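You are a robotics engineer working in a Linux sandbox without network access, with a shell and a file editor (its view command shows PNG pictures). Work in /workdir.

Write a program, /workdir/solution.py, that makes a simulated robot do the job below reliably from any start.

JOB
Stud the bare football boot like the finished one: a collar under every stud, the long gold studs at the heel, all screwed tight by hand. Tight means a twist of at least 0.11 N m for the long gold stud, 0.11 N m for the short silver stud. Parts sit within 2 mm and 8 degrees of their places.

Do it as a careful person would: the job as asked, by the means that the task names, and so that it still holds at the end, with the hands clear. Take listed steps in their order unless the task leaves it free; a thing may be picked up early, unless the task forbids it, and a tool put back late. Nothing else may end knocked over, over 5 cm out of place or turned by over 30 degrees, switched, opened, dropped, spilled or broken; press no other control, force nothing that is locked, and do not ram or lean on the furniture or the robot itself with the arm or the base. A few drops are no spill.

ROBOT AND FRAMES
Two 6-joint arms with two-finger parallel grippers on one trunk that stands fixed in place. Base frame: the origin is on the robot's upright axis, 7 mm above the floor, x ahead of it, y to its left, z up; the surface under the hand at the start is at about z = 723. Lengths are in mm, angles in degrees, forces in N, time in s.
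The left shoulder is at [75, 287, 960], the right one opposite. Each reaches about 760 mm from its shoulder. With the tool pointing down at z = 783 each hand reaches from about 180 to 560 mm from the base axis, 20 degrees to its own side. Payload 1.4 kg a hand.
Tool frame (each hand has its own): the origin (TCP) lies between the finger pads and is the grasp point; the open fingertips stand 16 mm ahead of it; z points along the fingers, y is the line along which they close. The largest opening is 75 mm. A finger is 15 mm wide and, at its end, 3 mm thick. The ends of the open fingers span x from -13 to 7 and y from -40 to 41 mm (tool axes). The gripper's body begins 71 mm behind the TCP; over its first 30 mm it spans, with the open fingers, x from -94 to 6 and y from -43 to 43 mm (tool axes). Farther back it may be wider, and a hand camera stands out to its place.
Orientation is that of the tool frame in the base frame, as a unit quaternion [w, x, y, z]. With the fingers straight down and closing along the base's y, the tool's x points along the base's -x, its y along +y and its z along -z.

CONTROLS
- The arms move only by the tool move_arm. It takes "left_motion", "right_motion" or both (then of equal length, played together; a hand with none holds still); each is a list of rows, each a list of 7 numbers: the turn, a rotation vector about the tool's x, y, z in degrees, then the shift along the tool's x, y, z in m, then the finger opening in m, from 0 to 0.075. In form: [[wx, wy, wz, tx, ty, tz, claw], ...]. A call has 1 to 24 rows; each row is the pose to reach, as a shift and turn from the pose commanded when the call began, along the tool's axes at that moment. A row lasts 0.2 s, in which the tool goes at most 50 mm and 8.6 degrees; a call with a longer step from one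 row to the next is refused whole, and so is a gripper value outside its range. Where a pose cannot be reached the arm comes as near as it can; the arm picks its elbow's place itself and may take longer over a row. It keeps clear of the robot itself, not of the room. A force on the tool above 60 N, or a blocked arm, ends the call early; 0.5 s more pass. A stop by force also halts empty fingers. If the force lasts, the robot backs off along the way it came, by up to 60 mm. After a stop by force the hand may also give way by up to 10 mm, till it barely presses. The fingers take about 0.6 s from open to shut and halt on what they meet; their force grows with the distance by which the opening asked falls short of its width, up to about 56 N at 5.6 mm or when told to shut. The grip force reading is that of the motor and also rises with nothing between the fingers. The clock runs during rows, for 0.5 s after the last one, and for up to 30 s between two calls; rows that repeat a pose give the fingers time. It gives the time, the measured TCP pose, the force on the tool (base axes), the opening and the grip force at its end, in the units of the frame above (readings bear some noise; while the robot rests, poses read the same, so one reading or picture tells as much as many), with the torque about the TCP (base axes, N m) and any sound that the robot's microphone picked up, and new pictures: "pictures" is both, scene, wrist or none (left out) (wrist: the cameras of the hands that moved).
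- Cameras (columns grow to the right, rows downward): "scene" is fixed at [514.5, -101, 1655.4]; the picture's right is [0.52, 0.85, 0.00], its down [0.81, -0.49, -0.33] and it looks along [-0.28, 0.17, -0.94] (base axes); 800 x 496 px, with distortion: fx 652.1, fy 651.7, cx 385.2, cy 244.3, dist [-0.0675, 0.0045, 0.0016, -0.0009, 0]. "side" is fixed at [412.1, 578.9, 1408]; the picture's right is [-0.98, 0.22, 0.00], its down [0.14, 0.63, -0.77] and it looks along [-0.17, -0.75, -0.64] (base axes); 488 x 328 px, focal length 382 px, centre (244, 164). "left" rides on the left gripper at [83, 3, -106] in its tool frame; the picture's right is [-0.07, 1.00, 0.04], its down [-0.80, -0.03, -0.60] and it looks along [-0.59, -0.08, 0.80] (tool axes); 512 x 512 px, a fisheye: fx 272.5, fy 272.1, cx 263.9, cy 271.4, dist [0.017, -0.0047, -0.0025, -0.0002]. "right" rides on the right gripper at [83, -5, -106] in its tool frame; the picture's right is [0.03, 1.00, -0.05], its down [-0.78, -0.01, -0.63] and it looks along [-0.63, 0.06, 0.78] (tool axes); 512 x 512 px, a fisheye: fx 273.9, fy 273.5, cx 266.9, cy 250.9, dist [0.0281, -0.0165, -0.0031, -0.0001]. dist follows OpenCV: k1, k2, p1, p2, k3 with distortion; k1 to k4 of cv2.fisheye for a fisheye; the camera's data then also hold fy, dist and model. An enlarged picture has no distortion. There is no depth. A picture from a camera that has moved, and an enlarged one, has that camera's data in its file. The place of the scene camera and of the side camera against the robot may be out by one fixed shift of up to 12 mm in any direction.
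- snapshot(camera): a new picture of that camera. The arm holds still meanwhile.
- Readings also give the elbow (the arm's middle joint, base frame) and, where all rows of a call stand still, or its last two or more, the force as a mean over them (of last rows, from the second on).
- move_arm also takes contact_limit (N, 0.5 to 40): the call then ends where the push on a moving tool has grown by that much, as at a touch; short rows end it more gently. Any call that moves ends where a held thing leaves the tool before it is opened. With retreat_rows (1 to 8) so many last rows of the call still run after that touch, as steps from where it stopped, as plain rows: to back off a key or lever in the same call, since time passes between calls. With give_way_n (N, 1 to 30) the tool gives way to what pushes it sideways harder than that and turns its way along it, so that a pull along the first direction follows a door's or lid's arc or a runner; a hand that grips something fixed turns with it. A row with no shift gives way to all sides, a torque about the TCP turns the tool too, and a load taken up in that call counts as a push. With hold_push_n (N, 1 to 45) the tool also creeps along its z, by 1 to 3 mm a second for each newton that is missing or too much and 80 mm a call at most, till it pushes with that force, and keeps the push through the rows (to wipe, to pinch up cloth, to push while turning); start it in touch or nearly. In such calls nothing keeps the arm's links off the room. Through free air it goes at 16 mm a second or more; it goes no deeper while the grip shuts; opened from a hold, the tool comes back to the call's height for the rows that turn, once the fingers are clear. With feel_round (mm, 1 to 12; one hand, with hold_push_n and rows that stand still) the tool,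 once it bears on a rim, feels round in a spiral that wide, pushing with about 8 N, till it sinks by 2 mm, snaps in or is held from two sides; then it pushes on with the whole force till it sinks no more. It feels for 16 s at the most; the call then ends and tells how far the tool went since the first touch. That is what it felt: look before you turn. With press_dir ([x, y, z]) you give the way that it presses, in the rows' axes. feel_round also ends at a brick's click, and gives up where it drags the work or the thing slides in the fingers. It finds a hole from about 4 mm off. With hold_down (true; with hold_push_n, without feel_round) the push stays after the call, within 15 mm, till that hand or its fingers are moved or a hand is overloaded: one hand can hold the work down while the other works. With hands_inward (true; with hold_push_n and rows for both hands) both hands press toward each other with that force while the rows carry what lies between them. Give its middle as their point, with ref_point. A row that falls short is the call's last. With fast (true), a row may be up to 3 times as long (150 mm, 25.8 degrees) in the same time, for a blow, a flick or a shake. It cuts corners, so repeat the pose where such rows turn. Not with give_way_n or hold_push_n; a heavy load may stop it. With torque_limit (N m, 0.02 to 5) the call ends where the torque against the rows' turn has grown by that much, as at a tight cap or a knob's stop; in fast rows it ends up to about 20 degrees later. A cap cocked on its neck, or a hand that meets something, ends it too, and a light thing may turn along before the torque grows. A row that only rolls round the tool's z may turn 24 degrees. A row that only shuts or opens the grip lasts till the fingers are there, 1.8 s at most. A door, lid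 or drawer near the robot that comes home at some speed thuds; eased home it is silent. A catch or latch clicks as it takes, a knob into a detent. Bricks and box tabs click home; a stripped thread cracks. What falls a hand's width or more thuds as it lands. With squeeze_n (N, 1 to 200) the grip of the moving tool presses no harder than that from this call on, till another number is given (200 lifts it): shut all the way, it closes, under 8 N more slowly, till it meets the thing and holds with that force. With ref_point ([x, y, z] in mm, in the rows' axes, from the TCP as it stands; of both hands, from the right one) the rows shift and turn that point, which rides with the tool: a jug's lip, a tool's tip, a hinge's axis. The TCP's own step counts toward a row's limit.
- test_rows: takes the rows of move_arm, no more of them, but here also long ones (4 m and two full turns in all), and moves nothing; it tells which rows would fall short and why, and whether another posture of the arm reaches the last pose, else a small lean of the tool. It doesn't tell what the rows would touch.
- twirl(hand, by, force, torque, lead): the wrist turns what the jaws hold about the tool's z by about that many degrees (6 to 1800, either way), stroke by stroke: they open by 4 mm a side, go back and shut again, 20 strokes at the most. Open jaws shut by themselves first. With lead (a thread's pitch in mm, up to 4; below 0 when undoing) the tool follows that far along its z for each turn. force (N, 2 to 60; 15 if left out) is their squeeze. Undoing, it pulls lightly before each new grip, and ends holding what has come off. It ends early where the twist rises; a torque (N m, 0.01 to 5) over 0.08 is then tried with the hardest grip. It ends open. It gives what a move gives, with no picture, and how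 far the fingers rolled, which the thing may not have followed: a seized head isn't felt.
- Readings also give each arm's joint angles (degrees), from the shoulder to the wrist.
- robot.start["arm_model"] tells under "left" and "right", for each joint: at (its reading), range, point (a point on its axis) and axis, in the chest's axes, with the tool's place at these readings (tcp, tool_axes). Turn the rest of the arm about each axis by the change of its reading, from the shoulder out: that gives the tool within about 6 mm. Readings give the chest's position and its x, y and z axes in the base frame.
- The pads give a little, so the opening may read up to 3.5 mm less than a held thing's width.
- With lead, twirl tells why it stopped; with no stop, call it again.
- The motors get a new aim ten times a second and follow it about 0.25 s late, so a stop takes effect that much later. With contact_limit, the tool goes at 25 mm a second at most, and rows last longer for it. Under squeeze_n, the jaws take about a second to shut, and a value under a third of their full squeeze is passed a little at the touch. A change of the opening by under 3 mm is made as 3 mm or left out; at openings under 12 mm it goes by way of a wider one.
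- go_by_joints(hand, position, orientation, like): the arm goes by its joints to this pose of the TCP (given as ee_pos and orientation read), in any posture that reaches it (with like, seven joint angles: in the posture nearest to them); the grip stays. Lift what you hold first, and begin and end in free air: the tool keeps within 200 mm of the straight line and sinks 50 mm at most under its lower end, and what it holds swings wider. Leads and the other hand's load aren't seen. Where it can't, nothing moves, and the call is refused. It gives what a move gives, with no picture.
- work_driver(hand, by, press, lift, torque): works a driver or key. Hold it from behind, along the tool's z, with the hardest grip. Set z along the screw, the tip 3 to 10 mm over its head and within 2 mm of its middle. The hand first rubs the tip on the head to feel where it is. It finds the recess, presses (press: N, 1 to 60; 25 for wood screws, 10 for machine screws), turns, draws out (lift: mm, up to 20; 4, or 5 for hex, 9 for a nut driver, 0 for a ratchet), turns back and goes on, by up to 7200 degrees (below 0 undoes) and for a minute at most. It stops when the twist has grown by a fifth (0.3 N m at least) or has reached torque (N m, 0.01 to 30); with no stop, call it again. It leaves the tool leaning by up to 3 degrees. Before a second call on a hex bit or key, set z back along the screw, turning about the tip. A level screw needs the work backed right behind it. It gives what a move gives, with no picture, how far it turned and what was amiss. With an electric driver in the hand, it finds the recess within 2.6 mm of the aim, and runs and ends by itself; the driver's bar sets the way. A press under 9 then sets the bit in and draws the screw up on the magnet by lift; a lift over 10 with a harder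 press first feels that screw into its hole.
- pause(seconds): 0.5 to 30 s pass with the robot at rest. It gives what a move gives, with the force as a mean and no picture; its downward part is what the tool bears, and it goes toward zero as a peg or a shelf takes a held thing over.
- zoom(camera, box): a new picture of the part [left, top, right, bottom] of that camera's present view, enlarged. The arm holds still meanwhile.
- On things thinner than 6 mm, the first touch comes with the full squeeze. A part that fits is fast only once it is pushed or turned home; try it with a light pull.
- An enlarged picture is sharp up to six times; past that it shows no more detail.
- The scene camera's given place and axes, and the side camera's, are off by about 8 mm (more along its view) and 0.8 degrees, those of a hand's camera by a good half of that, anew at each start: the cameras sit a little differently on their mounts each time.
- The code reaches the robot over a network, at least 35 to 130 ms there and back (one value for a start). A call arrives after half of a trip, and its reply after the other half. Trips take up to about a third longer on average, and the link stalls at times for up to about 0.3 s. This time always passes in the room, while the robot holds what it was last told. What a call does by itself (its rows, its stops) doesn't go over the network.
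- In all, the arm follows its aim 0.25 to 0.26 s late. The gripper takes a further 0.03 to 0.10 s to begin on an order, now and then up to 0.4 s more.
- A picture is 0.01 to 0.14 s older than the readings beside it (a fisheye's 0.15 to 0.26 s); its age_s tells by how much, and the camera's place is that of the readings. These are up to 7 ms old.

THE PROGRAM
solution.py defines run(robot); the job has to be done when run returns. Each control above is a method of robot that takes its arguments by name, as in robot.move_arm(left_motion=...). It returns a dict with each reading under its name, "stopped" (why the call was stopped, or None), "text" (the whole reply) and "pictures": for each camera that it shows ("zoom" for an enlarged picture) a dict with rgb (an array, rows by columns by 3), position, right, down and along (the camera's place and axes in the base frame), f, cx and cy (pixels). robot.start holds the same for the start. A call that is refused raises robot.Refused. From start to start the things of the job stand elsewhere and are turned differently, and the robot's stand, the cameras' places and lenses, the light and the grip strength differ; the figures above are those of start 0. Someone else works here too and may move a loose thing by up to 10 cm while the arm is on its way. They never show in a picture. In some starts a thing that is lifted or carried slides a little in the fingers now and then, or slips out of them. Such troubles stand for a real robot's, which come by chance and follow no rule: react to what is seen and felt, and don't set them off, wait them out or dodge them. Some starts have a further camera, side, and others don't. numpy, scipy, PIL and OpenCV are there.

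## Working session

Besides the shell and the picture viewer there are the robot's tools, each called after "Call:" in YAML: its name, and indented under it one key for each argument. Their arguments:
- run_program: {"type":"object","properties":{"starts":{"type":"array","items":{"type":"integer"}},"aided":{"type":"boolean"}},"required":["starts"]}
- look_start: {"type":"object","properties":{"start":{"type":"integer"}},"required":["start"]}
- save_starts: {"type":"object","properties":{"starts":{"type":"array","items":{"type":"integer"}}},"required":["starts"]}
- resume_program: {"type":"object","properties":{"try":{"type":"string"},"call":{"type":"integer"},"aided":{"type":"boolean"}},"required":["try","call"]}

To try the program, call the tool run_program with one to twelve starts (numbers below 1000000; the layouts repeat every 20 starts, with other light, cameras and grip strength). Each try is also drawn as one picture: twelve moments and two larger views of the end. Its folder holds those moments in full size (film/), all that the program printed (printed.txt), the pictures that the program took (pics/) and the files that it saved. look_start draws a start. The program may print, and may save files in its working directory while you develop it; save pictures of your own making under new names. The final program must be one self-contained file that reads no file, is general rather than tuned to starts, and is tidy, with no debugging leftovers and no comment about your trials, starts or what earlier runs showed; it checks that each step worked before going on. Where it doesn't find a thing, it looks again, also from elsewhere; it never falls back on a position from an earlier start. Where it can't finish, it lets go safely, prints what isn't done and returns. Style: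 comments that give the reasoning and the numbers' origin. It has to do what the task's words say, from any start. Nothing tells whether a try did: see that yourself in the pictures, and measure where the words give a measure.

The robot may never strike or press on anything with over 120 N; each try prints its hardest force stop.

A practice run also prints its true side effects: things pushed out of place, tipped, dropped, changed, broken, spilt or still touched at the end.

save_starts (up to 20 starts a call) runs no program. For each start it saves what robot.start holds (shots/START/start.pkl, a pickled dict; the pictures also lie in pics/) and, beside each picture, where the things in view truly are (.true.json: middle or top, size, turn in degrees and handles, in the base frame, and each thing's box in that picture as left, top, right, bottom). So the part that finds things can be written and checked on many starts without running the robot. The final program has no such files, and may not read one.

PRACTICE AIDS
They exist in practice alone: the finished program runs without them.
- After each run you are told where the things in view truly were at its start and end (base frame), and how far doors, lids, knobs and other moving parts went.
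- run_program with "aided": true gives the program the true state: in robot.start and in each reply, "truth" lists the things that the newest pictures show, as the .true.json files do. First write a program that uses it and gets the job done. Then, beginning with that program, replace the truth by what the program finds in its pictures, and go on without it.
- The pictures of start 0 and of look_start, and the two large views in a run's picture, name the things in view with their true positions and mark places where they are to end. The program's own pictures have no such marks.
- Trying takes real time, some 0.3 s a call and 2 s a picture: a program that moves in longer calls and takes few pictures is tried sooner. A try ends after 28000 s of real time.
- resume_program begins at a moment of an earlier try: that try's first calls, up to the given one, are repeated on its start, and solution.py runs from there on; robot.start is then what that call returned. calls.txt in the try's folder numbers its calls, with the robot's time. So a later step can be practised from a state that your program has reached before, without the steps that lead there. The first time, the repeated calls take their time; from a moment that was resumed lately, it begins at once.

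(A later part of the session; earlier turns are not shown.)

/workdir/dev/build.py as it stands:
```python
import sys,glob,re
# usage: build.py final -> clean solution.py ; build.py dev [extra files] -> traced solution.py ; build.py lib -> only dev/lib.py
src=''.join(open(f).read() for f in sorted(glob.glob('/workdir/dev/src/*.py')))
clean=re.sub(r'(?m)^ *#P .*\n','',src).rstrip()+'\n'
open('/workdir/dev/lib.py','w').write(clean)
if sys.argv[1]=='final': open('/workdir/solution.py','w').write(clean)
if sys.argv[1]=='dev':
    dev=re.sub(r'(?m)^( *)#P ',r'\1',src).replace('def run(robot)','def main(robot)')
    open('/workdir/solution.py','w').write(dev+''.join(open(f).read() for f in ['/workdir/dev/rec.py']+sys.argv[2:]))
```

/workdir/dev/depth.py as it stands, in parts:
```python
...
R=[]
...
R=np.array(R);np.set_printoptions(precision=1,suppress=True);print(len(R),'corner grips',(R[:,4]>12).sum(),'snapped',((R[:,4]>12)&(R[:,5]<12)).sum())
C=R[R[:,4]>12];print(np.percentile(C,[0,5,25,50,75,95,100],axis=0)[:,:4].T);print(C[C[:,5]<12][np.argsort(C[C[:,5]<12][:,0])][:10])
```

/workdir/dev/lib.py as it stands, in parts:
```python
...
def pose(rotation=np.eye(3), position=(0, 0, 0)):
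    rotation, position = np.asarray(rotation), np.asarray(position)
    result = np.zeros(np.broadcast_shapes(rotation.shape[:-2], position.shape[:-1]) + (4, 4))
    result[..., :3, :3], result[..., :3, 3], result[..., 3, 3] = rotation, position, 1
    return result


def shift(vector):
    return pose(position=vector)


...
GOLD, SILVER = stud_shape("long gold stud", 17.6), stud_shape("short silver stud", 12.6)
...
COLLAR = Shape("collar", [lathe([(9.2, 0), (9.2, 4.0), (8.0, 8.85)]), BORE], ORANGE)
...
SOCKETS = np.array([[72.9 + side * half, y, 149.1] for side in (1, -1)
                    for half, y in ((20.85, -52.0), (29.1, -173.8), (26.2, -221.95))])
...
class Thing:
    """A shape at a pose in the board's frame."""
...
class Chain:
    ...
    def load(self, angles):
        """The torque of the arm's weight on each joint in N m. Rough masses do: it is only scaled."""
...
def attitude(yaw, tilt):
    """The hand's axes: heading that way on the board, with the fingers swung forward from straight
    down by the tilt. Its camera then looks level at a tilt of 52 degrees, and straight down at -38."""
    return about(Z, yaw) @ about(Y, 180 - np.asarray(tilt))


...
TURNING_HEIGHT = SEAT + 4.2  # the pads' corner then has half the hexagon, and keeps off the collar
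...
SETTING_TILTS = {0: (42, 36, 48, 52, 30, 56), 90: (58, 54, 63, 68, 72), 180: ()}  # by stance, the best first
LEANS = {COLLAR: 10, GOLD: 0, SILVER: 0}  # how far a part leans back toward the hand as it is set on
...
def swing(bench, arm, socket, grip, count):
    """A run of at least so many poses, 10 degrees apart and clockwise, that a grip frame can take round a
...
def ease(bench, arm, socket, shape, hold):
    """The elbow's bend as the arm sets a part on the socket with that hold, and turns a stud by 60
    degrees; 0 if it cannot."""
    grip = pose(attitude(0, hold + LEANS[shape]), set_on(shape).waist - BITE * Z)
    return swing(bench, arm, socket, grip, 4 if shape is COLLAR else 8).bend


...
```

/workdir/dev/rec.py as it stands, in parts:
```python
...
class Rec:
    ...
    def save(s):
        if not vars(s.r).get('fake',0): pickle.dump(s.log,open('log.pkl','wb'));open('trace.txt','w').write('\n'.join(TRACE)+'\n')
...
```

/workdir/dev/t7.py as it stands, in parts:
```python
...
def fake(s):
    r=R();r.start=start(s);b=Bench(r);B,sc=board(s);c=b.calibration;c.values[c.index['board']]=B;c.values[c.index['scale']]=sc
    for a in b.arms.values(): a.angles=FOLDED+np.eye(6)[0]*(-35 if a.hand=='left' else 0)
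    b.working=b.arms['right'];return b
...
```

```bash
cd /workdir && cat dev/t7.py dev/py dev/rec.py && cat > dev/t10.py <<'E'
from t7 import *
import lib
def one(s):
    b=fake(s);o='%2d'%s
    for k in range(6): b.fitted[k,COLLAR]=Thing(COLLAR,shift(SOCKETS[k]))
    for h in ('right','left'):
        a=b.arms[h];o+=' |'
        for k in range(6):
            o+=' '+'/'.join('%2d'%max(ease(b,a,k,sh,t-LEANS[sh]) for t in ts) for sh,ts in ((COLLAR,SETTING_TILTS[0][:3]),(GOLD,(58,54,63)),(GOLD,(68,72))))
    return o
lib.BENDS=(66,58,50,46,42,38,30)
if __name__=='__main__': print('\n'.join(Pool(2).map(one,range(20))))
E
python3 dev/build.py lib; cd dev && time timeout 570 ./py t10.py
```

```text
from u2 import *
from multiprocessing import Pool
class R: pass
def fake(s):
    r=R();r.start=start(s);b=Bench(r);B,sc=board(s);c=b.calibration;c.values[c.index['board']]=B;c.values[c.index['scale']]=sc
    for a in b.arms.values(): a.angles=FOLDED+np.eye(6)[0]*(-35 if a.hand=='left' else 0)
    b.working=b.arms['right'];return b
def one(s):
    b=fake(s);o='%2d'%s;t=time.time()
    for k in range(6):
        o+=' |'
        for h in('right','left'):
            a=b.arms[h];o+=' '+''.join('c' if can_set(b,a,k,COLLAR,x) else '.' for x in (42,48))+''.join('s' if can_set(b,a,k,GOLD,x) else '.' for x in (58,68))+str(len(best_stroke(b,a,k))//6)
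    return o+' %.1f'%(time.time()-t)
if __name__=='__main__': print('\n'.join(Pool(2).map(one,range(20))))
#!/bin/bash
OMP_NUM_THREADS=1 OPENBLAS_NUM_THREADS=1 PYTHONPATH=/workdir/dev:/workdir:$PYTHONPATH exec python3 "$@"
import pickle, traceback
np.set_printoptions(precision=2,suppress=True,linewidth=170)
class Rec:
    def __init__(s,r): s.r=r;s.start=r.start;s.Refused=r.Refused;s.log=[];s.n=0;s.keep('start',{},r.start)
    def keep(s,name,kw,o):
        d=dict(o);d['pictures']={k:{a:b for a,b in p.items() if a!='rgb'} for k,p in (o.get('pictures') or {}).items()}
        s.log.append((name,kw,d,s.n));s.n+=bool(d['pictures'])
    def __getattr__(s,name):
        def f(**kw):
            try: o=getattr(s.r,name)(**kw)
            except s.Refused as e: s.log.append((name,kw,str(e),s.n));raise
            s.keep(name,kw,o);return o
        return f
    def save(s):
        if not vars(s.r).get('fake',0): pickle.dump(s.log,open('log.pkl','wb'));open('trace.txt','w').write('\n'.join(TRACE)+'\n')
TRACE=[];TW=[];MAXSET=7
def LIMIT(n):
    if n>=MAXSET: raise RuntimeError('too many setbacks')
def P(*a):
    t='[%d] '%(len(REC.log)-1)+' '.join('%.2f'%x if isinstance(x,(float,np.floating)) else str(x) for x in a);TRACE.append(t)
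    if vars(REC.r).get('fake',0)>1: print(t)
def run(robot):
    global REC
    REC=Rec(robot)
    try: main(REC)
    except Exception:
        if vars(robot).get('fake',0): raise
        e=traceback.format_exc();print(e[-40:] if 'too many' in e else e[-600:])
    finally: REC.save()
 0 | 66/66/66 66/66/66 66/66/66 66/66/66 66/66/66 66/66/ 0 | 66/66/66 50/ 0/ 0  0/ 0/ 0 66/66/66 66/66/66 58/ 0/ 0
 1 | 66/66/66 66/66/66 66/66/66 66/66/66 66/66/ 0 66/66/ 0 | 66/66/66 58/50/ 0 30/ 0/ 0 66/66/66 66/66/66 58/ 0/ 0
 2 | 66/66/66 66/66/66 66/66/ 0 66/66/66 66/66/ 0 66/66/ 0 | 66/66/66 30/ 0/ 0  0/ 0/ 0 66/66/66 58/30/ 0  0/ 0/ 0
 3 | 66/66/66 66/66/66 66/66/66 66/66/66 66/66/66 66/66/66 |  0/ 0/42  0/ 0/ 0  0/ 0/ 0 50/58/66  0/ 0/ 0  0/ 0/ 0
 4 | 66/66/66 66/66/66 66/66/66 66/66/66 66/66/66 66/66/66 |  0/ 0/ 0  0/ 0/ 0  0/ 0/ 0 46/58/66  0/ 0/ 0  0/ 0/ 0
 5 | 66/66/66 66/66/66 66/66/66 66/66/66 66/66/66 66/66/66 |  0/ 0/ 0  0/ 0/ 0  0/ 0/ 0  0/ 0/46  0/ 0/ 0  0/ 0/ 0
 6 |  0/30/50 38/50/66 46/50/66 50/58/66 66/66/66 66/66/66 | 30/ 0/46  0/ 0/ 0  0/ 0/ 0 58/66/66  0/ 0/38  0/ 0/ 0
 7 | 66/66/66 66/66/66 66/66/66 66/66/66 66/66/66 66/66/66 | 66/50/58  0/ 0/ 0  0/ 0/ 0 66/66/66 46/46/50  0/ 0/ 0
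 8 | 66/66/66 66/66/66 66/66/66 66/66/66 66/66/66 66/66/66 | 66/66/66 50/ 0/ 0  0/ 0/ 0 66/66/66 66/66/ 0 46/ 0/ 0
 9 | 66/66/66 66/66/66 66/66/ 0 66/66/ 0 66/66/ 0 66/66/ 0 | 46/ 0/ 0  0/ 0/ 0  0/ 0/ 0 58/ 0/ 0  0/ 0/ 0  0/ 0/ 0
10 | 66/66/66 66/66/66 66/66/66 66/66/66 66/66/66 66/66/66 | 66/42/58  0/ 0/ 0  0/ 0/ 0 66/66/66 42/50/58  0/ 0/ 0
11 | 58/50/38 66/66/66 66/66/66 66/66/66 66/66/66 66/66/66 | 66/66/66 66/58/58 58/38/46 66/66/66 66/66/66 66/66/66
12 |  0/ 0/ 0 30/46/58 50/58/66  0/42/58 66/66/66 66/66/66 | 66/66/66 50/42/50  0/ 0/ 0 66/66/66 66/66/66 58/66/66
13 | 46/58/66 58/66/66 66/66/66 66/66/66 66/66/66 66/66/66 | 42/30/50  0/ 0/ 0  0/ 0/ 0 58/66/66  0/ 0/46  0/ 0/ 0
14 | 66/66/66 66/66/66 66/66/66 66/66/66 66/66/66 66/66/ 0 | 66/66/66 46/30/ 0  0/ 0/ 0 66/66/66 66/66/66 46/ 0/ 0
15 | 66/66/58 66/66/66 66/66/66 66/66/66 66/66/66 66/66/66 | 66/66/66 46/30/ 0  0/ 0/ 0 66/66/66 66/66/66 50/58/66
16 | 58/50/42 66/66/66 66/66/66 66/66/66 66/66/66 66/66/66 | 66/66/66 66/50/58 58/ 0/38 66/66/66 66/66/66 66/66/66
17 | 66/66/66 66/66/66 66/66/66 66/66/66 66/66/66 66/66/66 | 66/66/66 66/66/50 58/ 0/ 0 66/66/66 66/66/66 66/66/66
18 | 66/66/66 66/66/66 66/66/66 66/66/66 66/66/66 66/66/66 | 58/50/58  0/ 0/ 0  0/ 0/ 0 66/66/66  0/38/58  0/ 0/ 0
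19 | 30/46/58 50/58/66 50/58/66 58/66/66 66/66/66 66/66/66 | 66/50/50  0/ 0/ 0  0/ 0/ 0 66/66/66 38/50/66  0/ 0/ 0
real	0m43.913s
user	1m23.986s
sys	0m0.203s
```

```bash
cd /workdir && cat > dev/t11.py <<'E'
from t7 import *
import lib
def one(a):
    s,k=a
    b=fake(s);o=''
    for j in range(6): b.fitted[j,COLLAR]=Thing(COLLAR,shift(SOCKETS[j]))
    for h in ('right','left'):
        a=b.arms[h];o+='%2d %d %-5s'%(s,k,h)
        o+=' collar '+' '.join('%d:%2d'%(t,ease(b,a,k,COLLAR,t-10)) for t in (36,42,48,52,56,60,64))
        o+=' stud '+' '.join('%d:%2d'%(t,ease(b,a,k,GOLD,t)) for t in (48,54,58,63,66,68,72))
        o+=' turn '+' '.join('%d:%2d'%(t,swing(b,a,k,pose(attitude(0,t),TURNING_HEIGHT*Z),6).bend) for t in (48,54,60,66,72))+'\n'
    return o
lib.BENDS=tuple(range(70,29,-4))
if __name__=='__main__': print(''.join(Pool(2).map(one,[(6,0),(6,1),(6,2),(12,1),(13,0),(19,0),(11,0)])))
E
cd dev && time timeout 570 ./py t11.py; ./tr 025_start46 1150 1260 'settle|look' | cut -c1-170
```

```text
 6 0 right collar 36: 0 42: 0 48: 0 52:30 56:46 60:54 64:62 stud 48: 0 54: 0 58: 0 63:30 66:42 68:46 72:54 turn 48: 0 54: 0 60:42 66:58 72:66
 6 0 left  collar 36: 0 42: 0 48:34 52:50 56:58 60:66 64:66 stud 48: 0 54: 0 58: 0 63: 0 66:30 68:38 72:46 turn 48: 0 54:42 60:58 66:66 72:70
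 6 1 right collar 36: 0 42: 0 48:38 52:50 56:58 60:66 64:70 stud 48: 0 54: 0 58:38 63:50 66:54 68:58 72:66 turn 48: 0 54:42 60:58 66:66 72:70
 6 1 left  collar 36: 0 42: 0 48: 0 52: 0 56: 0 60: 0 64: 0 stud 48: 0 54: 0 58: 0 63: 0 66: 0 68: 0 72: 0 turn 48: 0 54: 0 60: 0 66: 0 72: 0
 6 2 right collar 36: 0 42: 0 48:46 52:54 56:62 60:70 64:70 stud 48: 0 54:30 58:46 63:54 66:62 68:62 72:70 turn 48: 0 54:50 60:62 66:70 72:70
 6 2 left  collar 36: 0 42: 0 48: 0 52: 0 56: 0 60: 0 64: 0 stud 48: 0 54: 0 58: 0 63: 0 66: 0 68: 0 72: 0 turn 48: 0 54: 0 60: 0 66: 0 72: 0
12 1 right collar 36: 0 42: 0 48:34 52:46 56:58 60:66 64:70 stud 48: 0 54: 0 58:34 63:46 66:54 68:58 72:62 turn 48: 0 54:38 60:54 66:66 72:70
12 1 left  collar 36: 0 42: 0 48:50 52:58 56:66 60:70 64:70 stud 48: 0 54:42 58: 0 63:42 66:46 68:50 72: 0 turn 48:38 54:54 60:66 66:70 72:70
13 0 right collar 36: 0 42: 0 48:46 52:58 56:66 60:70 64:70 stud 48: 0 54:38 58:46 63:58 66:62 68:66 72:70 turn 48:34 54:54 60:66 66:70 72:70
13 0 left  collar 36: 0 42: 0 48:42 52:54 56:62 60:62 64:58 stud 48: 0 54: 0 58: 0 63:30 66:38 68:42 72:50 turn 48: 0 54:46 60:62 66:70 72:70
19 0 right collar 36: 0 42: 0 48:30 52:46 56:58 60:66 64:70 stud 48: 0 54: 0 58:34 63:46 66:54 68:58 72:62 turn 48: 0 54:38 60:54 66:66 72:70
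19 0 left  collar 36:30 42:54 48:66 52:70 56:70 60:70 64:70 stud 48: 0 54:42 58:50 63:34 66:38 68:42 72:50 turn 48:58 54:70 60:70 66:70 72:70
11 0 right collar 36: 0 42:42 48:58 52:66 56:70 60:70 64:70 stud 48:30 54: 0 58:38 63:50 66: 0 68: 0 72:38 turn 48:46 54:62 60:70 66:70 72:70
11 0 left  collar 36:70 42:70 48:70 52:70 56:70 60:70 64:70 stud 48:70 54:70 58:70 63:70 66:70 68:70 72:70 turn 48:70 54:70 60:70 66:70 72:70

[1150] closed 11.15 height 8.18 False 1570.30
[1157] tighten .32 [[.28, .29, .35, .37, .42, .36], [11.2, 11.2, 11.3, 11.3, 11.4, 11.8]] 54 .10
[1160] fitted long g 50.40 [-.2 -.26 8.13] [2. -.11] free [-.5 -.26 8.07]
[1160] STEP 1 short silver stud time 1577.50
[1160] grasp right short silver stud [-52.71 -308.67 6.05] cost 101.51 gap 29 yaw 12.20 tilt 8.00 False
[1165] examine short silver stud 38.80 [-.64 -.41 -.03] [-.98 -.21 .01] [-.98 -.22 .01]
[1181] closed 12.81 24.40 [.05 .1 -.06 .2 -.1 .2]
[1182] resting -81.86 8.14 268 76 right [63, 68, 72]
[1182] aside [-63. -340. -6.81] 60.00
[1194] grasp right short silver stud [-56.93 -334.56 1.68] cost 10.61 gap 29 yaw -119.97 tilt -27.00 True
[1198] examine short silver stud 46.40 [6.36 -2.22 -4.32] [-.5 -.87 -.01] [-.4 -.92 .]
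[1198] grasp right short silver stud [-50.57 -336.79 -2.64] cost 10.28 gap 29 yaw -113.52 tilt -27.00 True
[1201] examine short silver stud 57.30 [-.9 -2.5 .24] [-.4 -.92 .] [-.41 -.91 .]
[1227] closed 13.01 16.70 [-1.35 1.06 -1.2 -.13 -.03 -.43]
[1228] bring 1 short silver stud hold 63.11 run 9 corner [.62 . 13.19]
[1232] held [44.7 38.85 30.64] [-1.03 -.01 -1.6 5.33 .09] gap 12.81
[1232] off [-3.27 5.45 30.77]
[1235] held [43.25 37.19 23.04] [-.42 -.04 -.01 -.07 -.01] gap 12.81
[1235] off [1.1 -2.48 8.61]
[1244] held [36.6 30.26 20.95] [-.16 .02 .01 .07 .02] gap 12.81
[1244] off [-2.58 .98 4.96]
[1251] BALK [9.93 52.59 62.19 7.81 54.24 -20.72] ["right joints allow a turn about the tool's z of: [140.0, -90.0]", 'heard: thud', 'stopped in row 3 (right hand): the he
[1251] trouble the right arm did not get to its aim: stopped in row 3 (right hand): the held thing left the tool; the commanded pose is now the measured one
real	0m5.752s
user	0m10.092s
sys	0m0.121s
```

```bash
cd /workdir/dev && ./tr 025_start47 1395 1480 'look' | cut -c1-200; ./tr 025_start46 1227 1260 'look' | cut -c1-200; cat call.py
```

```text
[1395] settle 1 [.53 -.2 -.39 -.16 -.3 -.8]
[1402] settle 4 [.1 .05 .63 -.17 -.17 .61]
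[1403] settle 1 [-.46 -.27 -.52 -.22 -.06 .64]
[1404] closed 24.91 22.50 [-.21 -.02 .48 .15 .21 -.6]
[1405] resting 104.79 14.79 243 49 right [58, 54, 63, 68, 72]
[1405] aside [-35. -260. 2.43] -80.00
[1413] BALK [6.85 40.75 101.8 38.02 104.03 78.] ["right joints allow a turn about the tool's z of: [30.0, -200.0]", 'stopped in row 2 (right hand): the held thing left th
[1413] SETBACK the right arm did not get to its aim: stopped in row 2 (right hand): the held thing left the tool; the commanded pose is now the measured one
[1413] STEP 3 long gold stud time 1916.60
[1432] found scene short silver stud [-58.2 -174.06 6.07] [.56 -.83 .01] 52.65
[1432] found scene short silver stud [-112. -124.71 6.07] [.55 .84 .] 45.15
[1432] resting 104.79 14.79 271 51 right [58, 54, 63, 68, 72]
[1432] aside [-147. -380. -6.27] 20.00
[1437] settle 1 [.97 -.22 -.41 .26 -.11 .16]
[1439] grasp right long gold stud [-144. -378.33 -.8] cost 2.19 gap 29 yaw 19.84 tilt -32.00 True
[1442] examine long gold stud 53.05 [-.82 -.15 -1.84] [.94 .34 -.] [.88 .47 -.02]
[1446] settle 1 [.43 -.08 -.32 .22 -.32 .19]
[1452] settle 3 [-.09 .38 -.68 -.08 -.22 .29]
[1454] settle 2 [-.86 .71 -.54 .02 .03 .32]
[1455] closed 12.95 17.80 [1.1 -.22 .54 -.01 -.04 -.32]
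[1456] bring 3 long gold stud hold 58.03 run 13 corner [-2.15 . 14.47]
[1460] held [41.4 41.06 35.91] [.96 -.02 2.18 -.28 .71] gap 12.65
[1460] off [-4.89 3.64 33.66]
[1463] held [36.75 31.66 32.09] [-.25 .02 . -.02 .18] gap 12.65
[1463] off [2.8 -1.75 6.79]
[1466] settle 3 [.21 .16 .28 -.76 -.9 .34]
[1468] held [39.75 37.53 33.36] [-.04 .01 .03 .02 -.07] gap 12.65
[1468] off [-.54 -.59 6.87]
[1472] settle 4 [-.03 -.18 -.6 -1.44 -.6 .68]
[1474] held [40.4 33.92 34.34] [-.05 .01 . .01 .01] gap 12.65
[1474] off [-.39 -.03 7.66]
[1475] BALK [24.48 23.06 109.22 -3.48 67.44 -13.3] ["right joints allow a turn about the tool's z of: [130.0, -100.0]", 'heard: thud', 'stopped in row 6 (right hand): the
[1475] trouble the right arm did not get to its aim: stopped in row 6 (right hand): the held thing left the tool; the commanded pose is now the measured one
[1480] SETBACK the right arm did not get to its aim: stopped in row 6 (right hand): the held thing left the tool; the commanded pose is now the measured one
[1480] STEP 3 long gold stud time 1994.40
[1227] closed 13.01 16.70 [-1.35 1.06 -1.2 -.13 -.03 -.43]
[1228] bring 1 short silver stud hold 63.11 run 9 corner [.62 . 13.19]
[1232] held [44.7 38.85 30.64] [-1.03 -.01 -1.6 5.33 .09] gap 12.81
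[1232] off [-3.27 5.45 30.77]
[1235] held [43.25 37.19 23.04] [-.42 -.04 -.01 -.07 -.01] gap 12.81
[1235] off [1.1 -2.48 8.61]
[1242] settle 6 [1.56 -1.89 2.53 -.52 -.81 -1.18]
[1244] held [36.6 30.26 20.95] [-.16 .02 .01 .07 .02] gap 12.81
[1244] off [-2.58 .98 4.96]
[1251] BALK [9.93 52.59 62.19 7.81 54.24 -20.72] ["right joints allow a turn about the tool's z of: [140.0, -90.0]", 'heard: thud', 'stopped in row 3 (right hand): the he
[1251] trouble the right arm did not get to its aim: stopped in row 3 (right hand): the held thing left the tool; the commanded pose is now the measured one
from replay import *
for a in sys.argv[1:]:
    n,ks=a.split(':');F=Fake('/workdir/runs/'+n)
    for k in map(int,ks.split(',')):
        name,kw,o,_=F.log[k];h='left' if 'left_motion' in kw else 'right'
        print(n[4:],k,name[:4],len(kw.get(h+'_motion',[])),kw.get('squeeze_n'),'t',o.get('time'),'w',o.get(h+'_grip_width'),'g',o.get(h+'_grip_force'),'F',o.get(h+'_contact_force'),o.get(h+'_ee_pos'),(o['stopped'] or '')[:17],[l[:50] for l in o['text'].split('\n') if 'heard' in l])
```

```bash
cd /workdir && ls runs | tail -15; sed -n '1472,1478p' runs/025_start47/calls.txt | cut -c1-220; dev/py - <<'E'
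import pickle,numpy as np
np.set_printoptions(precision=4,suppress=True,linewidth=170)
L=pickle.load(open('/workdir/runs/025_start47/log.pkl','rb'))
for k in (1473,1474,1475):
    print(k,L[k][0],{a:(np.array(b) if 'motion' in a else b) for a,b in L[k][1].items()})
print(L[1475][2]['text'])
E
```

```text
024_start45
024_start52
024_start54
025_start46
025_start47
025_start48
025_start49
025_start50
025_start51
025_start52
025_start53
025_start55
025_start62
025_start64
025_start65
1472 1985.9 s move_arm
1473 1986.0 s snapshot
1474 1986.1 s zoom
1475 1988.4 s move_arm
1476 1989.4 s move_arm
1477 1992.0 s move_arm
1478 1994.4 s move_arm
1473 snapshot {'camera': 'right'}
1474 zoom {'camera': 'right', 'box': [206, 183, 291, 268]}
1475 move_arm {'right_motion': array([[-0.3829,  1.2941,  0.6108,  0.0105,  0.0004,  0.0056,  0.    ],
       [-0.4312,  1.4967,  0.6965,  0.0121,  0.0004,  0.0065,  0.    ],
       [-0.5036,  1.8006,  0.8251,  0.0146,  0.0004,  0.0079,  0.    ],
       [-0.5761,  2.1044,  0.9537,  0.0172,  0.0005,  0.0092,  0.    ],
       [-0.6244,  2.307 ,  1.0394,  0.0188,  0.0005,  0.01  ,  0.    ],
       [-0.6485,  2.4083,  1.0823,  0.0197,  0.0005,  0.0105,  0.    ],
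       [-0.6485,  2.4083,  1.0823,  0.0197,  0.0005,  0.0105,  0.    ],
       [-0.3721,  1.249 ,  0.5917,  0.0101,  0.0004,  0.0054,  0.    ]])}
time: 1988.4
left_ee_pos: [195.5, 463.3, 1056.9]
left_orientation: [0.234, -0.411, 0.873, 0.116]
left_contact_force: [0.2, -1.2, 0.1]
left_moment: [0.0, 0.03, -0.01]
left_grip_width: 74.9
left_grip_force: 0.0
left_joint angles: [-49.7, -28.2, 0.0, 110.2, 67.8, 90.9, 0.5]
left_elbow: [-8.0, 220.0, 1193.1]
right_ee_pos: [491.5, -44.1, 904.0]
right_orientation: [0.405, -0.365, 0.81, 0.217]
right_contact_force: [-0.8, -0.1, 1.0]
right_moment: [0.01, 0.02, -0.02]
right_grip_width: 0.0
right_grip_force: 44.6
right_joint angles: [24.4, 23.1, 0.0, 109.2, -3.5, 67.4, -13.3]
right_elbow: [171.9, -249.2, 1203.1]
right joints allow a turn about the tool's z of: [130.0, -100.0]
chest position: [0.1, 0.1, 960.0]
chest axes: [[1.0, 0.0, 0.0], [0.0, 1.0, 0.0], [0.0, 0.0, 1.0]]
heard: thud
stopped in row 6 (right hand): the held thing left the tool; the commanded pose is now the measured one
```

```bash
cd /workdir && cat > dev/mkexp.py <<'E'
import pickle,sys
run,k,mode=sys.argv[1],int(sys.argv[2]),sys.argv[3]
L=pickle.load(open(f'/workdir/runs/{run}/log.pkl','rb'))
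rows=L[k][1]['right_motion'];box=next(L[j][1]['box'] for j in range(k,0,-1) if L[j][0]=='zoom')
open('/workdir/solution.py','w').write(f'''
import numpy as np
from scipy.spatial.transform import Rotation as R
ROWS={rows}
def T(r):
    t=np.eye(4);t[:3,:3]=R.from_rotvec(r[:3],degrees=True).as_matrix();t[:3,3]=r[3:6];return t
def row(t): return [*R.from_matrix(t[:3,:3]).as_rotvec(degrees=True).tolist(),*t[:3,3].tolist(),0.]
def say(n,o): print(n,o['time'],o['right_ee_pos'],o['right_grip_width'],o['right_grip_force'],o['right_contact_force'],o['stopped'],'thud' in o['text'])
def run(robot):
    mode={mode!r}
    say('start',robot.start)
    if 'soft' in mode: say('soft',robot.move_arm(right_motion=[[0]*7],squeeze_n=12))
    if 'hard' in mode: say('hard',robot.move_arm(right_motion=[[0]*7],squeeze_n=50))
    if 'step' in mode:
        last=np.eye(4)
        for i,r in enumerate(ROWS):
            o=robot.move_arm(right_motion=[row(np.linalg.inv(last)@T(r))]);last=T(r);say(i,o)
            robot.zoom(camera='right',box={box})
            if o['stopped']: break
    else:
        say('all',robot.move_arm(right_motion=ROWS));robot.zoom(camera='right',box={box})
''')
E
python3 dev/mkexp.py 025_start47 1475 step
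```

```text
(no output)
```

Call:
resume_program:
  try: "025_start47"
  call: 1474

```text
start 47: the program ran to its end; ended at 1991 s after 8 calls; force stops 0; side effects: the hand isn't clear of fb collar3; picture: runs/026_start47/film.png
truly, at the start (base frame, mm): stud collar middle [315.0, 115.0, 751.0], turned -82.0 degrees; stud collar middle [323.0, 62.0, 751.0], turned -82.0 degrees; stud collar middle [330.0, 9.0, 751.0], turned -82.0 degrees; stud collar middle [368.0, 123.0, 751.0], turned -82.0 degrees; stud collar middle [376.0, 70.0, 751.0], turned -82.0 degrees; stud collar middle [383.0, 17.0, 751.0], turned -82.0 degrees; long gold stud middle [395.0, -105.0, 747.0], turned 38.0 degrees; long gold stud middle [453.0, -228.0, 747.0], turned 67.0 degrees; short silver stud middle [271.0, -46.0, 738.0], turned 2.0 degrees; short silver stud middle [342.0, -132.0, 747.0], turned 155.0 degrees; short silver stud middle [402.0, -170.0, 747.0], turned 42.0 degrees; short silver stud middle [464.0, -286.0, 747.0], turned -164.0 degrees; finished football boot middle [486.0, 179.0, 829.0], turned -82.0 degrees; bare football boot middle [529.0, -125.0, 818.0], turned -82.0 degrees; boot work board middle [437.0, 10.0, 743.0], turned -82.0 degrees
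truly, at the end (base frame, mm): stud collar middle [561.0, -147.0, 896.0], turned -124.0 degrees; stud collar middle [565.0, -195.0, 896.0], turned -126.0 degrees; stud collar middle [514.0, -202.0, 896.0], turned -113.0 degrees; stud collar middle [493.0, -33.0, 896.0], turned -96.0 degrees; stud collar middle [535.0, -26.0, 896.0], turned -130.0 degrees; stud collar middle [504.0, -155.0, 896.0], turned -112.0 degrees; long gold stud middle [591.0, 333.0, 739.0], turned -150.0 degrees; long gold stud middle [535.0, -26.0, 904.0], turned -117.0 degrees; short silver stud middle [561.0, -146.0, 902.0], turned -96.0 degrees; short silver stud middle [342.0, -131.0, 747.0], turned 155.0 degrees; short silver stud middle [402.0, -169.0, 747.0], turned 42.0 degrees; short silver stud middle [566.0, -194.0, 902.0], turned -42.0 degrees; bare football boot middle [528.0, -123.0, 818.0], turned -81.0 degrees; boot work board middle [436.0, 10.0, 743.0], turned -82.0 degrees; finished football boot middle [486.0, 180.0, 829.0], turned -82.0 degrees
start 1986.1 [492.2, -45.2, 914.4] 12.7 22.9 [0.9, -0.3, -0.4] None False
0 1986.9 [492.5, -45.6, 914.1] 12.7 23.1 [-5.9, -1.8, 0.1] None False
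1 1987.8 [491.9, -45.0, 912.7] 12.7 22.9 [-5.1, -1.1, 0.8] None False
2 1988.8 [491.6, -45.0, 909.6] 12.7 23.4 [-3.3, -1.2, 0.9] None False
3 1990.4 [491.9, -43.9, 908.4] 0.0 44.3 [-0.5, -0.4, 0.7] stopped in row 1 (right hand): the held thing left the tool; the commanded pose is now the measured one True
```

```bash
cd /workdir && ls runs/026_start47 runs/026_start47/pics runs/026_start47/film && python3 - <<'E'
from PIL import Image
import glob
f=sorted(glob.glob('/workdir/runs/026_start47/pics/*zoom*.png'));print(f)
im=[Image.open(x).resize((480,480)) for x in f[-4:]]
m=Image.new('RGB',(480*len(im),480))
for i,x in enumerate(im): m.paste(x,(480*i,0))
m.save('/tmp/exp1.png')
E
```

```text
runs/026_start47:
calls.txt
film
film.png
pics
printed.txt
solution.py

runs/026_start47/film:
00_0s.png
01_58s.png
02_111s.png
03_178s.png
04_283s.png
05_444s.png
06_717s.png
07_883s.png
08_1092s.png
09_1352s.png
10_1667s.png
11_1991s.png

runs/026_start47/pics:
1543_zoom.json
1543_zoom.png
1545_zoom.json
1545_zoom.png
1547_zoom.json
1547_zoom.png
1549_zoom.json
1549_zoom.png
1551_zoom.json
1551_zoom.png
['/workdir/runs/026_start47/pics/1543_zoom.png', '/workdir/runs/026_start47/pics/1545_zoom.png', '/workdir/runs/026_start47/pics/1547_zoom.png', '/workdir/runs/026_start47/pics/1549_zoom.png', '/workdir/runs/026_start47/pics/1551_zoom.png']
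```

View /tmp/exp1.png

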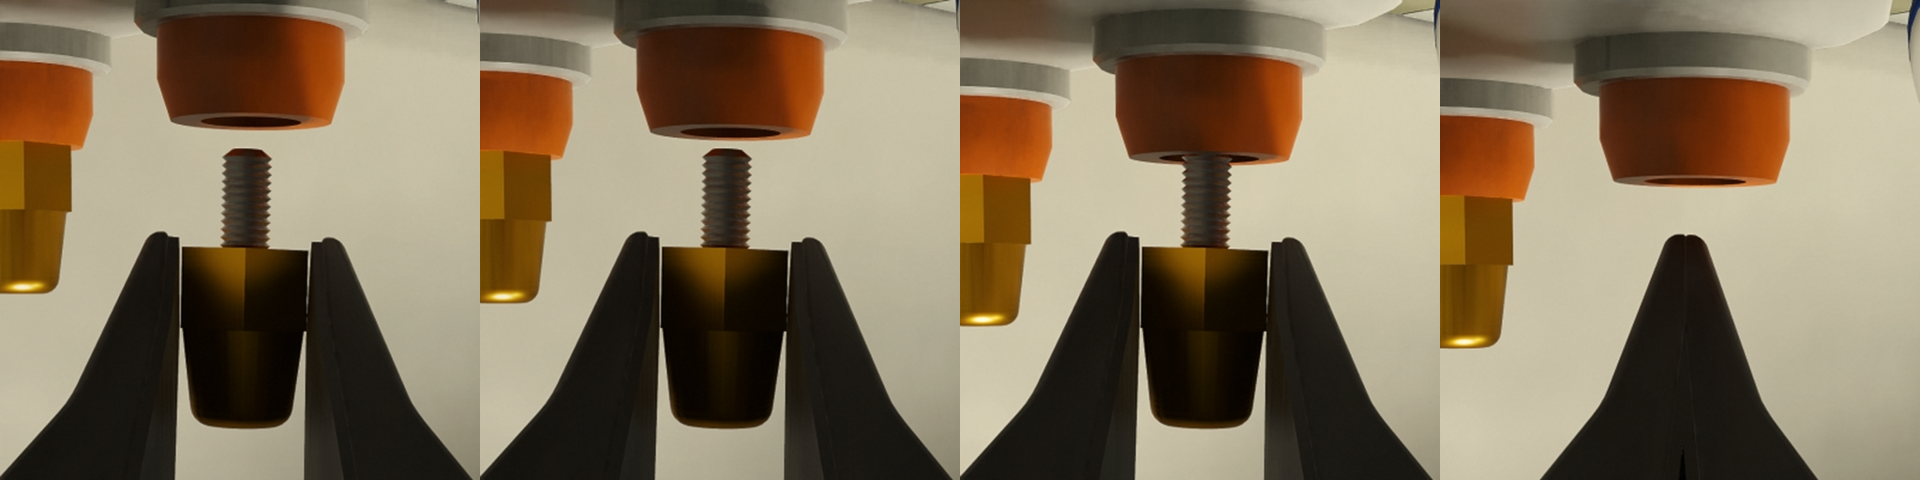

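```bash
cd /workdir && python3 dev/mkexp.py 025_start47 1475 softstep
```

```text
(no output)
```

Call:
resume_program:
  try: "025_start47"
  call: 1474

```text
start 47: the program ran to its end; ended at 1992 s after 11 calls; force stops 0; side effects: the hand isn't clear of fb collar3; picture: runs/027_start47/film.png
truly, at the start (base frame, mm): stud collar middle [315.0, 115.0, 751.0], turned -82.0 degrees; stud collar middle [323.0, 62.0, 751.0], turned -82.0 degrees; stud collar middle [330.0, 9.0, 751.0], turned -82.0 degrees; stud collar middle [368.0, 123.0, 751.0], turned -82.0 degrees; stud collar middle [376.0, 70.0, 751.0], turned -82.0 degrees; stud collar middle [383.0, 17.0, 751.0], turned -82.0 degrees; long gold stud middle [395.0, -105.0, 747.0], turned 38.0 degrees; long gold stud middle [453.0, -228.0, 747.0], turned 67.0 degrees; short silver stud middle [271.0, -46.0, 738.0], turned 2.0 degrees; short silver stud middle [342.0, -132.0, 747.0], turned 155.0 degrees; short silver stud middle [402.0, -170.0, 747.0], turned 42.0 degrees; short silver stud middle [464.0, -286.0, 747.0], turned -164.0 degrees; finished football boot middle [486.0, 179.0, 829.0], turned -82.0 degrees; bare football boot middle [529.0, -125.0, 818.0], turned -82.0 degrees; boot work board middle [437.0, 10.0, 743.0], turned -82.0 degrees
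truly, at the end (base frame, mm): stud collar middle [561.0, -147.0, 896.0], turned -124.0 degrees; stud collar middle [565.0, -195.0, 896.0], turned -126.0 degrees; stud collar middle [514.0, -202.0, 896.0], turned -113.0 degrees; stud collar middle [494.0, -32.0, 896.0], turned -97.0 degrees; stud collar middle [536.0, -26.0, 896.0], turned -130.0 degrees; stud collar middle [504.0, -155.0, 896.0], turned -113.0 degrees; long gold stud middle [618.0, 161.0, 738.0], turned 101.0 degrees; long gold stud middle [535.0, -26.0, 904.0], turned -117.0 degrees; short silver stud middle [561.0, -146.0, 902.0], turned -97.0 degrees; short silver stud middle [342.0, -131.0, 747.0], turned 155.0 degrees; short silver stud middle [566.0, -195.0, 902.0], turned -42.0 degrees; bare football boot middle [528.0, -123.0, 818.0], turned -82.0 degrees; boot work board middle [436.0, 10.0, 743.0], turned -82.0 degrees; finished football boot middle [486.0, 180.0, 829.0], turned -82.0 degrees
start 1986.1 [492.1, -45.2, 914.5] 12.7 22.9 [1.3, 0.1, -1.2] None False
soft 1987.4 [491.9, -44.8, 914.5] 13.0 12.4 [1.3, 0.5, -0.9] None False
0 1988.2 [492.0, -45.1, 914.2] 13.0 12.5 [-1.0, -0.6, 1.9] None False
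1 1989.2 [491.8, -44.8, 914.1] 13.0 12.2 [-2.1, -1.0, 2.1] None False
2 1990.1 [491.3, -44.5, 910.6] 13.0 12.2 [-2.9, -3.3, 1.9] None False
3 1991.0 [491.2, -45.0, 908.7] 13.0 12.9 [-0.8, -1.8, 3.0] None False
4 1992.2 [491.6, -44.1, 906.4] 0.0 15.5 [0.1, -0.7, -0.4] stopped in row 1 (right hand): the held thing left the tool; the commanded pose is now the measured one True
```

```bash
cd /workdir && cat dev/depth.py && python3 dev/depth.py '02[45]' | sort -k4 -n | head -130 | cut -c1-150
```

```text
import sys,re,glob,numpy as np
R=[]
for d in sorted(glob.glob(f'/workdir/runs/{sys.argv[1]}*')):
    c=None
    for l in open(d+'/trace.txt'):
        v=[np.array(x.split(),float) for x in re.findall(r'\[([-\d. e]*)\]',l)];w=l.split()
        if len(w)<2: continue
        if w[1]=='bring': c=v[1].copy() if 'stud' in l else None;h=np.radians(float(w[w.index('hold')+1]))
        elif c is None: continue
        elif w[1]=='held': c-=v[2][:3];g=float(w[-1])
        elif w[1] in('turned','BALK'):
            R.append(((20.9-c[2])*np.cos(h)+c[0]*np.sin(h),np.degrees(h),c[0],c[2],g,float(w[-1]) if w[1]=='turned' else 0,int(d[-2:])));c=None
R=np.array(R);np.set_printoptions(precision=1,suppress=True);print(len(R),'corner grips',(R[:,4]>12).sum(),'snapped',((R[:,4]>12)&(R[:,5]<12)).sum())
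C=R[R[:,4]>12];print(np.percentile(C,[0,5,25,50,75,95,100],axis=0)[:,:4].T);print(C[C[:,5]<12][np.argsort(C[C[:,5]<12][:,0])][:10])
[[ 0.2 58.5 -3.9 14.1 12.9 11.1 64. ]
 [ 1.1 58.3 -3.4 13.2 13.  11.5 44. ]
 [ 0.8 58.4 -3.3 14.  12.7 11.2 47. ]
 [ 1.7 58.1 -3.2 12.6 12.6 11.  65. ]
 [ 0.7 57.5 -3.1 14.6 12.6 11.  65. ]
 [ 1.3 58.6 -3.1 13.3 13.  11.2 45. ]
 [ 1.6 58.2 -2.8 13.3 13.  11.3 52. ]
 [ 1.5 58.6 -2.6 13.7 12.9 11.1 64. ]
 [ 1.7 58.1 -2.6 13.4 12.8 11.1 48. ]
 [ 1.9 58.  -2.1 14.  12.6 11.  65. ]]
 [-4.8 -3.7 -2.8 -2.1 -1.6  0.3  2.2]
[[-0.6  0.7  1.5  2.1  2.6  4.4  5.2]
 [10.  11.7 12.9 13.5 14.  14.8 17.4]]
 [30.8 54.6 57.9 58.1 58.6 68.  72.2]
111 corner grips 103 snapped 21
```

```bash
cd /workdir && cat >> dev/depth.py <<'E'

for a,b in zip([-2,1,1.5,2,2.5,3,4],[1,1.5,2,2.5,3,4,12]):
    k=(C[:,0]>=a)&(C[:,0]<b);print(a,b,k.sum(),(C[k,5]<12).sum(),(C[k,5]<4).sum())
print(R[R[:,5]<4])
E
python3 dev/depth.py '02[45]' | tail -12; grep -h -E "^\[[0-9]+\] +(turned|down)" runs/025_start5[0-3]/trace.txt | grep -B1 turned | grep -v '^--' | head -40 | cut -c1-80; grep -h -B1 "bring.*stud" runs/025_start5[0-5]/trace.txt | grep closed | cut -c1-90 | head -30
```

```text
 [ 1.7 58.1 -2.6 13.4 12.8 11.1 48. ]
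 [ 1.9 58.  -2.1 14.  12.6 11.  65. ]]
-2 1 15 3 0
1 1.5 10 2 0
1.5 2 24 6 0
2 2.5 24 3 2
2.5 3 16 3 0
3 4 7 0 0
4 12 7 4 1
[[ 4.8 63.1  2.2 14.8 12.8  0.  46. ]
 [ 2.2 58.  -2.8 12.3 12.7  0.  47. ]
 [ 2.1 57.9 -1.8 14.1 13.   0.  49. ]]
[330]    down [ 0.11  0.28 -0.86]
[331]    turned [-0.16 -1.97 -2.18] 12.99
[653]    down [-0.53  0.25 -1.05]
[654]    turned [-0.93 -2.4  -2.48] 12.68
[848]    down [-0.28  0.11 -0.9 ]
[849]    turned [-1.51 -1.88 -2.86] 12.99
[1118]    down [-0.78  0.09 -0.79]
[1119]    turned [-1.53 -0.33 -2.  ] 11.33
[1366]    down [ 0.02 -0.09 -0.77]
[1367]    turned [-0.42 -2.42 -2.73] 12.99
[1611]    down [ 0.75 -0.43 -0.96]
[1612]    turned [ 0.76 -2.24 -2.7 ] 12.99
[401]    down [-0.02  0.01  0.75]
[402]    turned [-2.31  0.59 -0.58] 12.87
[421]    down [ 0.63  0.21 -0.41]
[422]    turned [-0.14 -1.24 -1.85] 13.06
[659]    down [-0.1   0.15  0.62]
[660]    turned [-0.83 -0.52 -1.71] 12.67
[1013]    down [ 0.04 -0.25 -0.8 ]
[1014]    turned [-0.29 -2.64 -2.12] 11.30
[1369]    down [-0.18 -0.43 -0.33]
[1370]    turned [-0.96 -1.85 -1.89] 11.30
[1844]    down [-0.42  0.46 -0.94]
[1845]    turned [-1.33  0.15 -2.17] 12.87
[2083]    down [-0.46 -0.04 -1.29]
[2084]    turned [-0.9  -0.13 -2.92] 11.30
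[360]    down [ 0.99 -0.11  0.35]
[361]    turned [-0.43 -1.34 -1.28] 12.99
[760]    down [ 0.09 -0.1   0.57]
[761]    turned [-1.39 -1.66 -0.93] 13.19
[1131]    down [0.19 0.19 0.7 ]
[1132]    turned [-2.29 -1.09 -1.31] 12.99
[1581]    down [-0.05 -0.08  0.77]
[1582]    turned [-0.46  0.09 -0.73] 11.19
[2130]    down [-0.37  0.33  0.25]
[2131]    turned [-0.08 -3.16 -0.81] 12.89
[2523]    down [-0.03  0.07  0.38]
[2524]    turned [-0.65 -3.23 -0.65] 11.29
[337]    down [ 0.11  0.32 -1.52]
[338]    turned [-0.01 -2.68 -2.71] 12.67
[292]   closed 12.99 20.40 [-0.68  0.21 -0.32 -0.12  0.05 -0.33]
[639]   closed 12.68 20.80 [-0.24 -0.14  0.39 -0.4  -0.09 -0.39]
[827]   closed 12.99 20.50 [-0.39  0.13 -0.34 -0.35  0.3   0.4 ]
[1086]   closed 11.43 26.60 [-0.46  1.22  0.68 -0.46  0.62  0.34]
[1331]   closed 12.99 20.70 [-0.53 -0.12 -0.19  0.4   0.26 -0.24]
[1592]   closed 12.99 20.50 [-0.5   0.16 -0.49 -0.   -0.27  0.79]
[386]   closed 12.87 21.60 [ 0.05  0.54  0.81 -0.26  0.36  0.44]
[637]   closed 12.87 26.40 [-1.   -0.02 -0.02 -0.01  0.41  0.08]
[986]   closed 11.30 23.50 [-0.25 -0.57 -0.35 -0.15  0.25 -0.23]
[1340]   closed 11.98 20.20 [-0.21 -0.11  0.24 -0.03  0.35 -0.47]
[1818]   closed 12.87 22.30 [ 1.37  0.11 -0.19  0.48 -0.52  0.71]
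[2068]   closed 12.87 16.90 [ 0.11 -0.02  0.49 -0.25  0.18  0.68]
[319]   closed 12.99 21.70 [-0.5  -0.17  0.24 -0.82  0.14 -0.19]
[743]   closed 12.99 16.40 [ 0.35  0.22 -0.36 -0.02  0.09 -0.18]
[1092]   closed 12.99 16.10 [-0.96  0.63  0.31  0.54 -0.58 -0.55]
[1559]   closed 12.99 21.80 [-0.64 -0.85  0.49 -0.21  0.22 -0.2 ]
[2118]   closed 12.99 17.30 [-0.22  0.17 -0.11  0.03 -0.04 -0.26]
[2506]   closed 12.99 16.40 [ 0.16 -0.2   0.33 -0.08  0.38 -0.04]
[320]   closed 12.78 19.20 [ 0.31  0.09  0.38 -0.01 -0.26  0.  ]
[658]   closed 12.67 25.40 [-0.4   0.28 -0.38 -0.22 -0.1   0.52]
[971]   closed 12.78 19.30 [-0.32 -0.37  0.55  0.23  0.4  -0.14]
[1409]   closed 12.78 18.80 [0.52 0.83 0.36 0.46 0.06 0.52]
[1719]   closed 12.78 20.80 [ 0.72 -0.17  0.57 -0.06 -0.06 -0.28]
[1941]   closed 12.78 19.10 [ 0.46  0.71  0.36  0.41  0.19 -0.21]
[324]   closed 13.17 26.20 [ 0.23 -0.23  0.43  0.17 -0.15  0.29]
[427]   closed 12.96 16.20 [-0.54  0.11  0.38  0.29  0.06  0.4 ]
[829]   closed 12.96 25.30 [-0.56  0.21  0.43  0.6   0.13 -0.55]
[1104]   closed 11.75 21.50 [-0.45 -0.24  0.11 -0.17  0.13  0.52]
[1413]   closed 12.96 16.10 [ 0.1  -0.09  0.14 -0.48 -0.06 -0.21]
[1623]   closed 13.17 15.70 [ 0.24  0.03  0.53  0.16 -0.02  0.33]
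```

```bash
cd /workdir && sed -i "s/squeeze_n=12))/squeeze_n=3))/" dev/mkexp.py && python3 dev/mkexp.py 025_start47 1475 softstep; cat dev/replay.py
```

```text
from u2 import *
class End(Exception): pass
class Fake:
    class Refused(Exception): pass
    def __init__(s,d,upto=10**9,fake=1):
        s.d=d;s.log=pickle.load(open(d+'/log.pkl','rb'))[:upto+1];s.k=0;s.fake=fake;s.names=sorted({f.split('_')[0] for f in os.listdir(d+'/pics')},key=int);s.start=s.get(0)
    def get(s,k):
        name,kw,o,n=s.log[k]
        if isinstance(o,str): raise s.Refused(o)
        o=dict(o);o['pictures']={c:dict(p,rgb=cv2.imread(f'{s.d}/pics/{s.names[n]}_{c}.png')[:,:,::-1]) for c,p in o['pictures'].items()};return o
    def __getattr__(s,name):
        def f(**kw):
            s.k+=1
            if s.k>=len(s.log): raise End()
            if s.log[s.k][0]!=name: raise End(f'diverged at {s.k}: {name} vs {s.log[s.k][0]}')
            return s.get(s.k)
        return f
def replay(d,upto=10**9,fake=1,src=None):
    """runs the program on a recorded try; returns (globals, {function name: locals}) at the point where it stops"""
    g={};exec(compile(open(src or (d+'/solution.py' if os.path.exists(d+'/solution.py') else '/workdir/solution.py')).read(),'sol','exec'),g);L={}
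    try: g['run'](Fake(d,upto,fake))
    except Exception as e:
        if not isinstance(e,End): import traceback;traceback.print_exc()
        elif e.args: print(e)
        tb=e.__traceback__
        while tb: L[tb.tb_frame.f_code.co_name]=dict(tb.tb_frame.f_locals);tb=tb.tb_next
    return g,L
def picfile(d,k):
    F=Fake.cache.setdefault(d,None) or Fake(d);Fake.cache[d]=F
    while isinstance(F.log[k][2],str) or not F.log[k][2]['pictures']: k-=1
    return f"{d}/pics/{F.names[F.log[k][3]]}_{list(F.log[k][2]['pictures'])[0]}.png"
Fake.cache={}
def sheet(d,ks,cols=3,size=450,gamma=.75):
    ims=[]
    for k in ks:
        im=cv2.imread(picfile(d,k));f=size/max(im.shape);im=cv2.resize(im,None,fx=f,fy=f,interpolation=cv2.INTER_AREA);o=np.zeros((size,size,3),np.uint8);o[:im.shape[0],:im.shape[1]]=255*(im/255)**gamma
        cv2.putText(o,str(k),(4,16),0,.5,(0,255,255),1);ims.append(o)
    show(ims,cols)
if __name__=='__main__': sheet('/workdir/runs/'+sys.argv[1],[int(a) for a in sys.argv[4:]],int(sys.argv[2]),int(sys.argv[3]))
```

Call:
resume_program:
  try: "025_start47"
  call: 1474

```text
start 47: the program ran to its end; ended at 1992 s after 9 calls; force stops 0; side effects: the hand isn't clear of fb collar3; picture: runs/028_start47/film.png
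truly, at the start (base frame, mm): stud collar middle [315.0, 115.0, 751.0], turned -82.0 degrees; stud collar middle [323.0, 62.0, 751.0], turned -82.0 degrees; stud collar middle [330.0, 9.0, 751.0], turned -82.0 degrees; stud collar middle [368.0, 123.0, 751.0], turned -82.0 degrees; stud collar middle [376.0, 70.0, 751.0], turned -82.0 degrees; stud collar middle [383.0, 17.0, 751.0], turned -82.0 degrees; long gold stud middle [395.0, -105.0, 747.0], turned 38.0 degrees; long gold stud middle [453.0, -228.0, 747.0], turned 67.0 degrees; short silver stud middle [271.0, -46.0, 738.0], turned 2.0 degrees; short silver stud middle [342.0, -132.0, 747.0], turned 155.0 degrees; short silver stud middle [402.0, -170.0, 747.0], turned 42.0 degrees; short silver stud middle [464.0, -286.0, 747.0], turned -164.0 degrees; finished football boot middle [486.0, 179.0, 829.0], turned -82.0 degrees; bare football boot middle [529.0, -125.0, 818.0], turned -82.0 degrees; boot work board middle [437.0, 10.0, 743.0], turned -82.0 degrees
truly, at the end (base frame, mm): stud collar middle [561.0, -147.0, 896.0], turned -124.0 degrees; stud collar middle [565.0, -195.0, 896.0], turned -126.0 degrees; stud collar middle [514.0, -202.0, 896.0], turned -113.0 degrees; stud collar middle [493.0, -33.0, 896.0], turned -97.0 degrees; stud collar middle [535.0, -26.0, 896.0], turned -130.0 degrees; stud collar middle [504.0, -155.0, 896.0], turned -113.0 degrees; long gold stud middle [618.0, 155.0, 739.0], turned 59.0 degrees; long gold stud middle [535.0, -26.0, 904.0], turned -117.0 degrees; short silver stud middle [561.0, -146.0, 902.0], turned -96.0 degrees; short silver stud middle [342.0, -131.0, 747.0], turned 155.0 degrees; short silver stud middle [566.0, -194.0, 902.0], turned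 -42.0 degrees; bare football boot middle [528.0, -123.0, 818.0], turned -81.0 degrees; boot work board middle [436.0, 10.0, 743.0], turned -82.0 degrees; finished football boot middle [486.0, 180.0, 829.0], turned -82.0 degrees
start 1986.1 [492.1, -45.2, 914.5] 12.7 22.9 [1.3, 0.1, -1.2] None False
soft 1987.4 [491.8, -44.7, 914.5] 13.3 6.3 [1.4, 0.5, -0.9] None False
0 1988.2 [492.0, -45.1, 914.2] 13.3 6.4 [-1.0, -0.6, 1.9] None False
1 1989.2 [491.8, -44.7, 914.1] 13.3 6.1 [-2.2, -1.0, 2.1] None False
2 1990.1 [491.3, -44.5, 910.3] 13.3 6.1 [-2.7, -3.3, 1.9] None False
3 1991.9 [491.8, -44.4, 907.7] 0.8 0.1 [0.1, -0.8, 0.4] stopped in row 1 (right hand): the held thing left the tool; the commanded pose is now the measured one True
```

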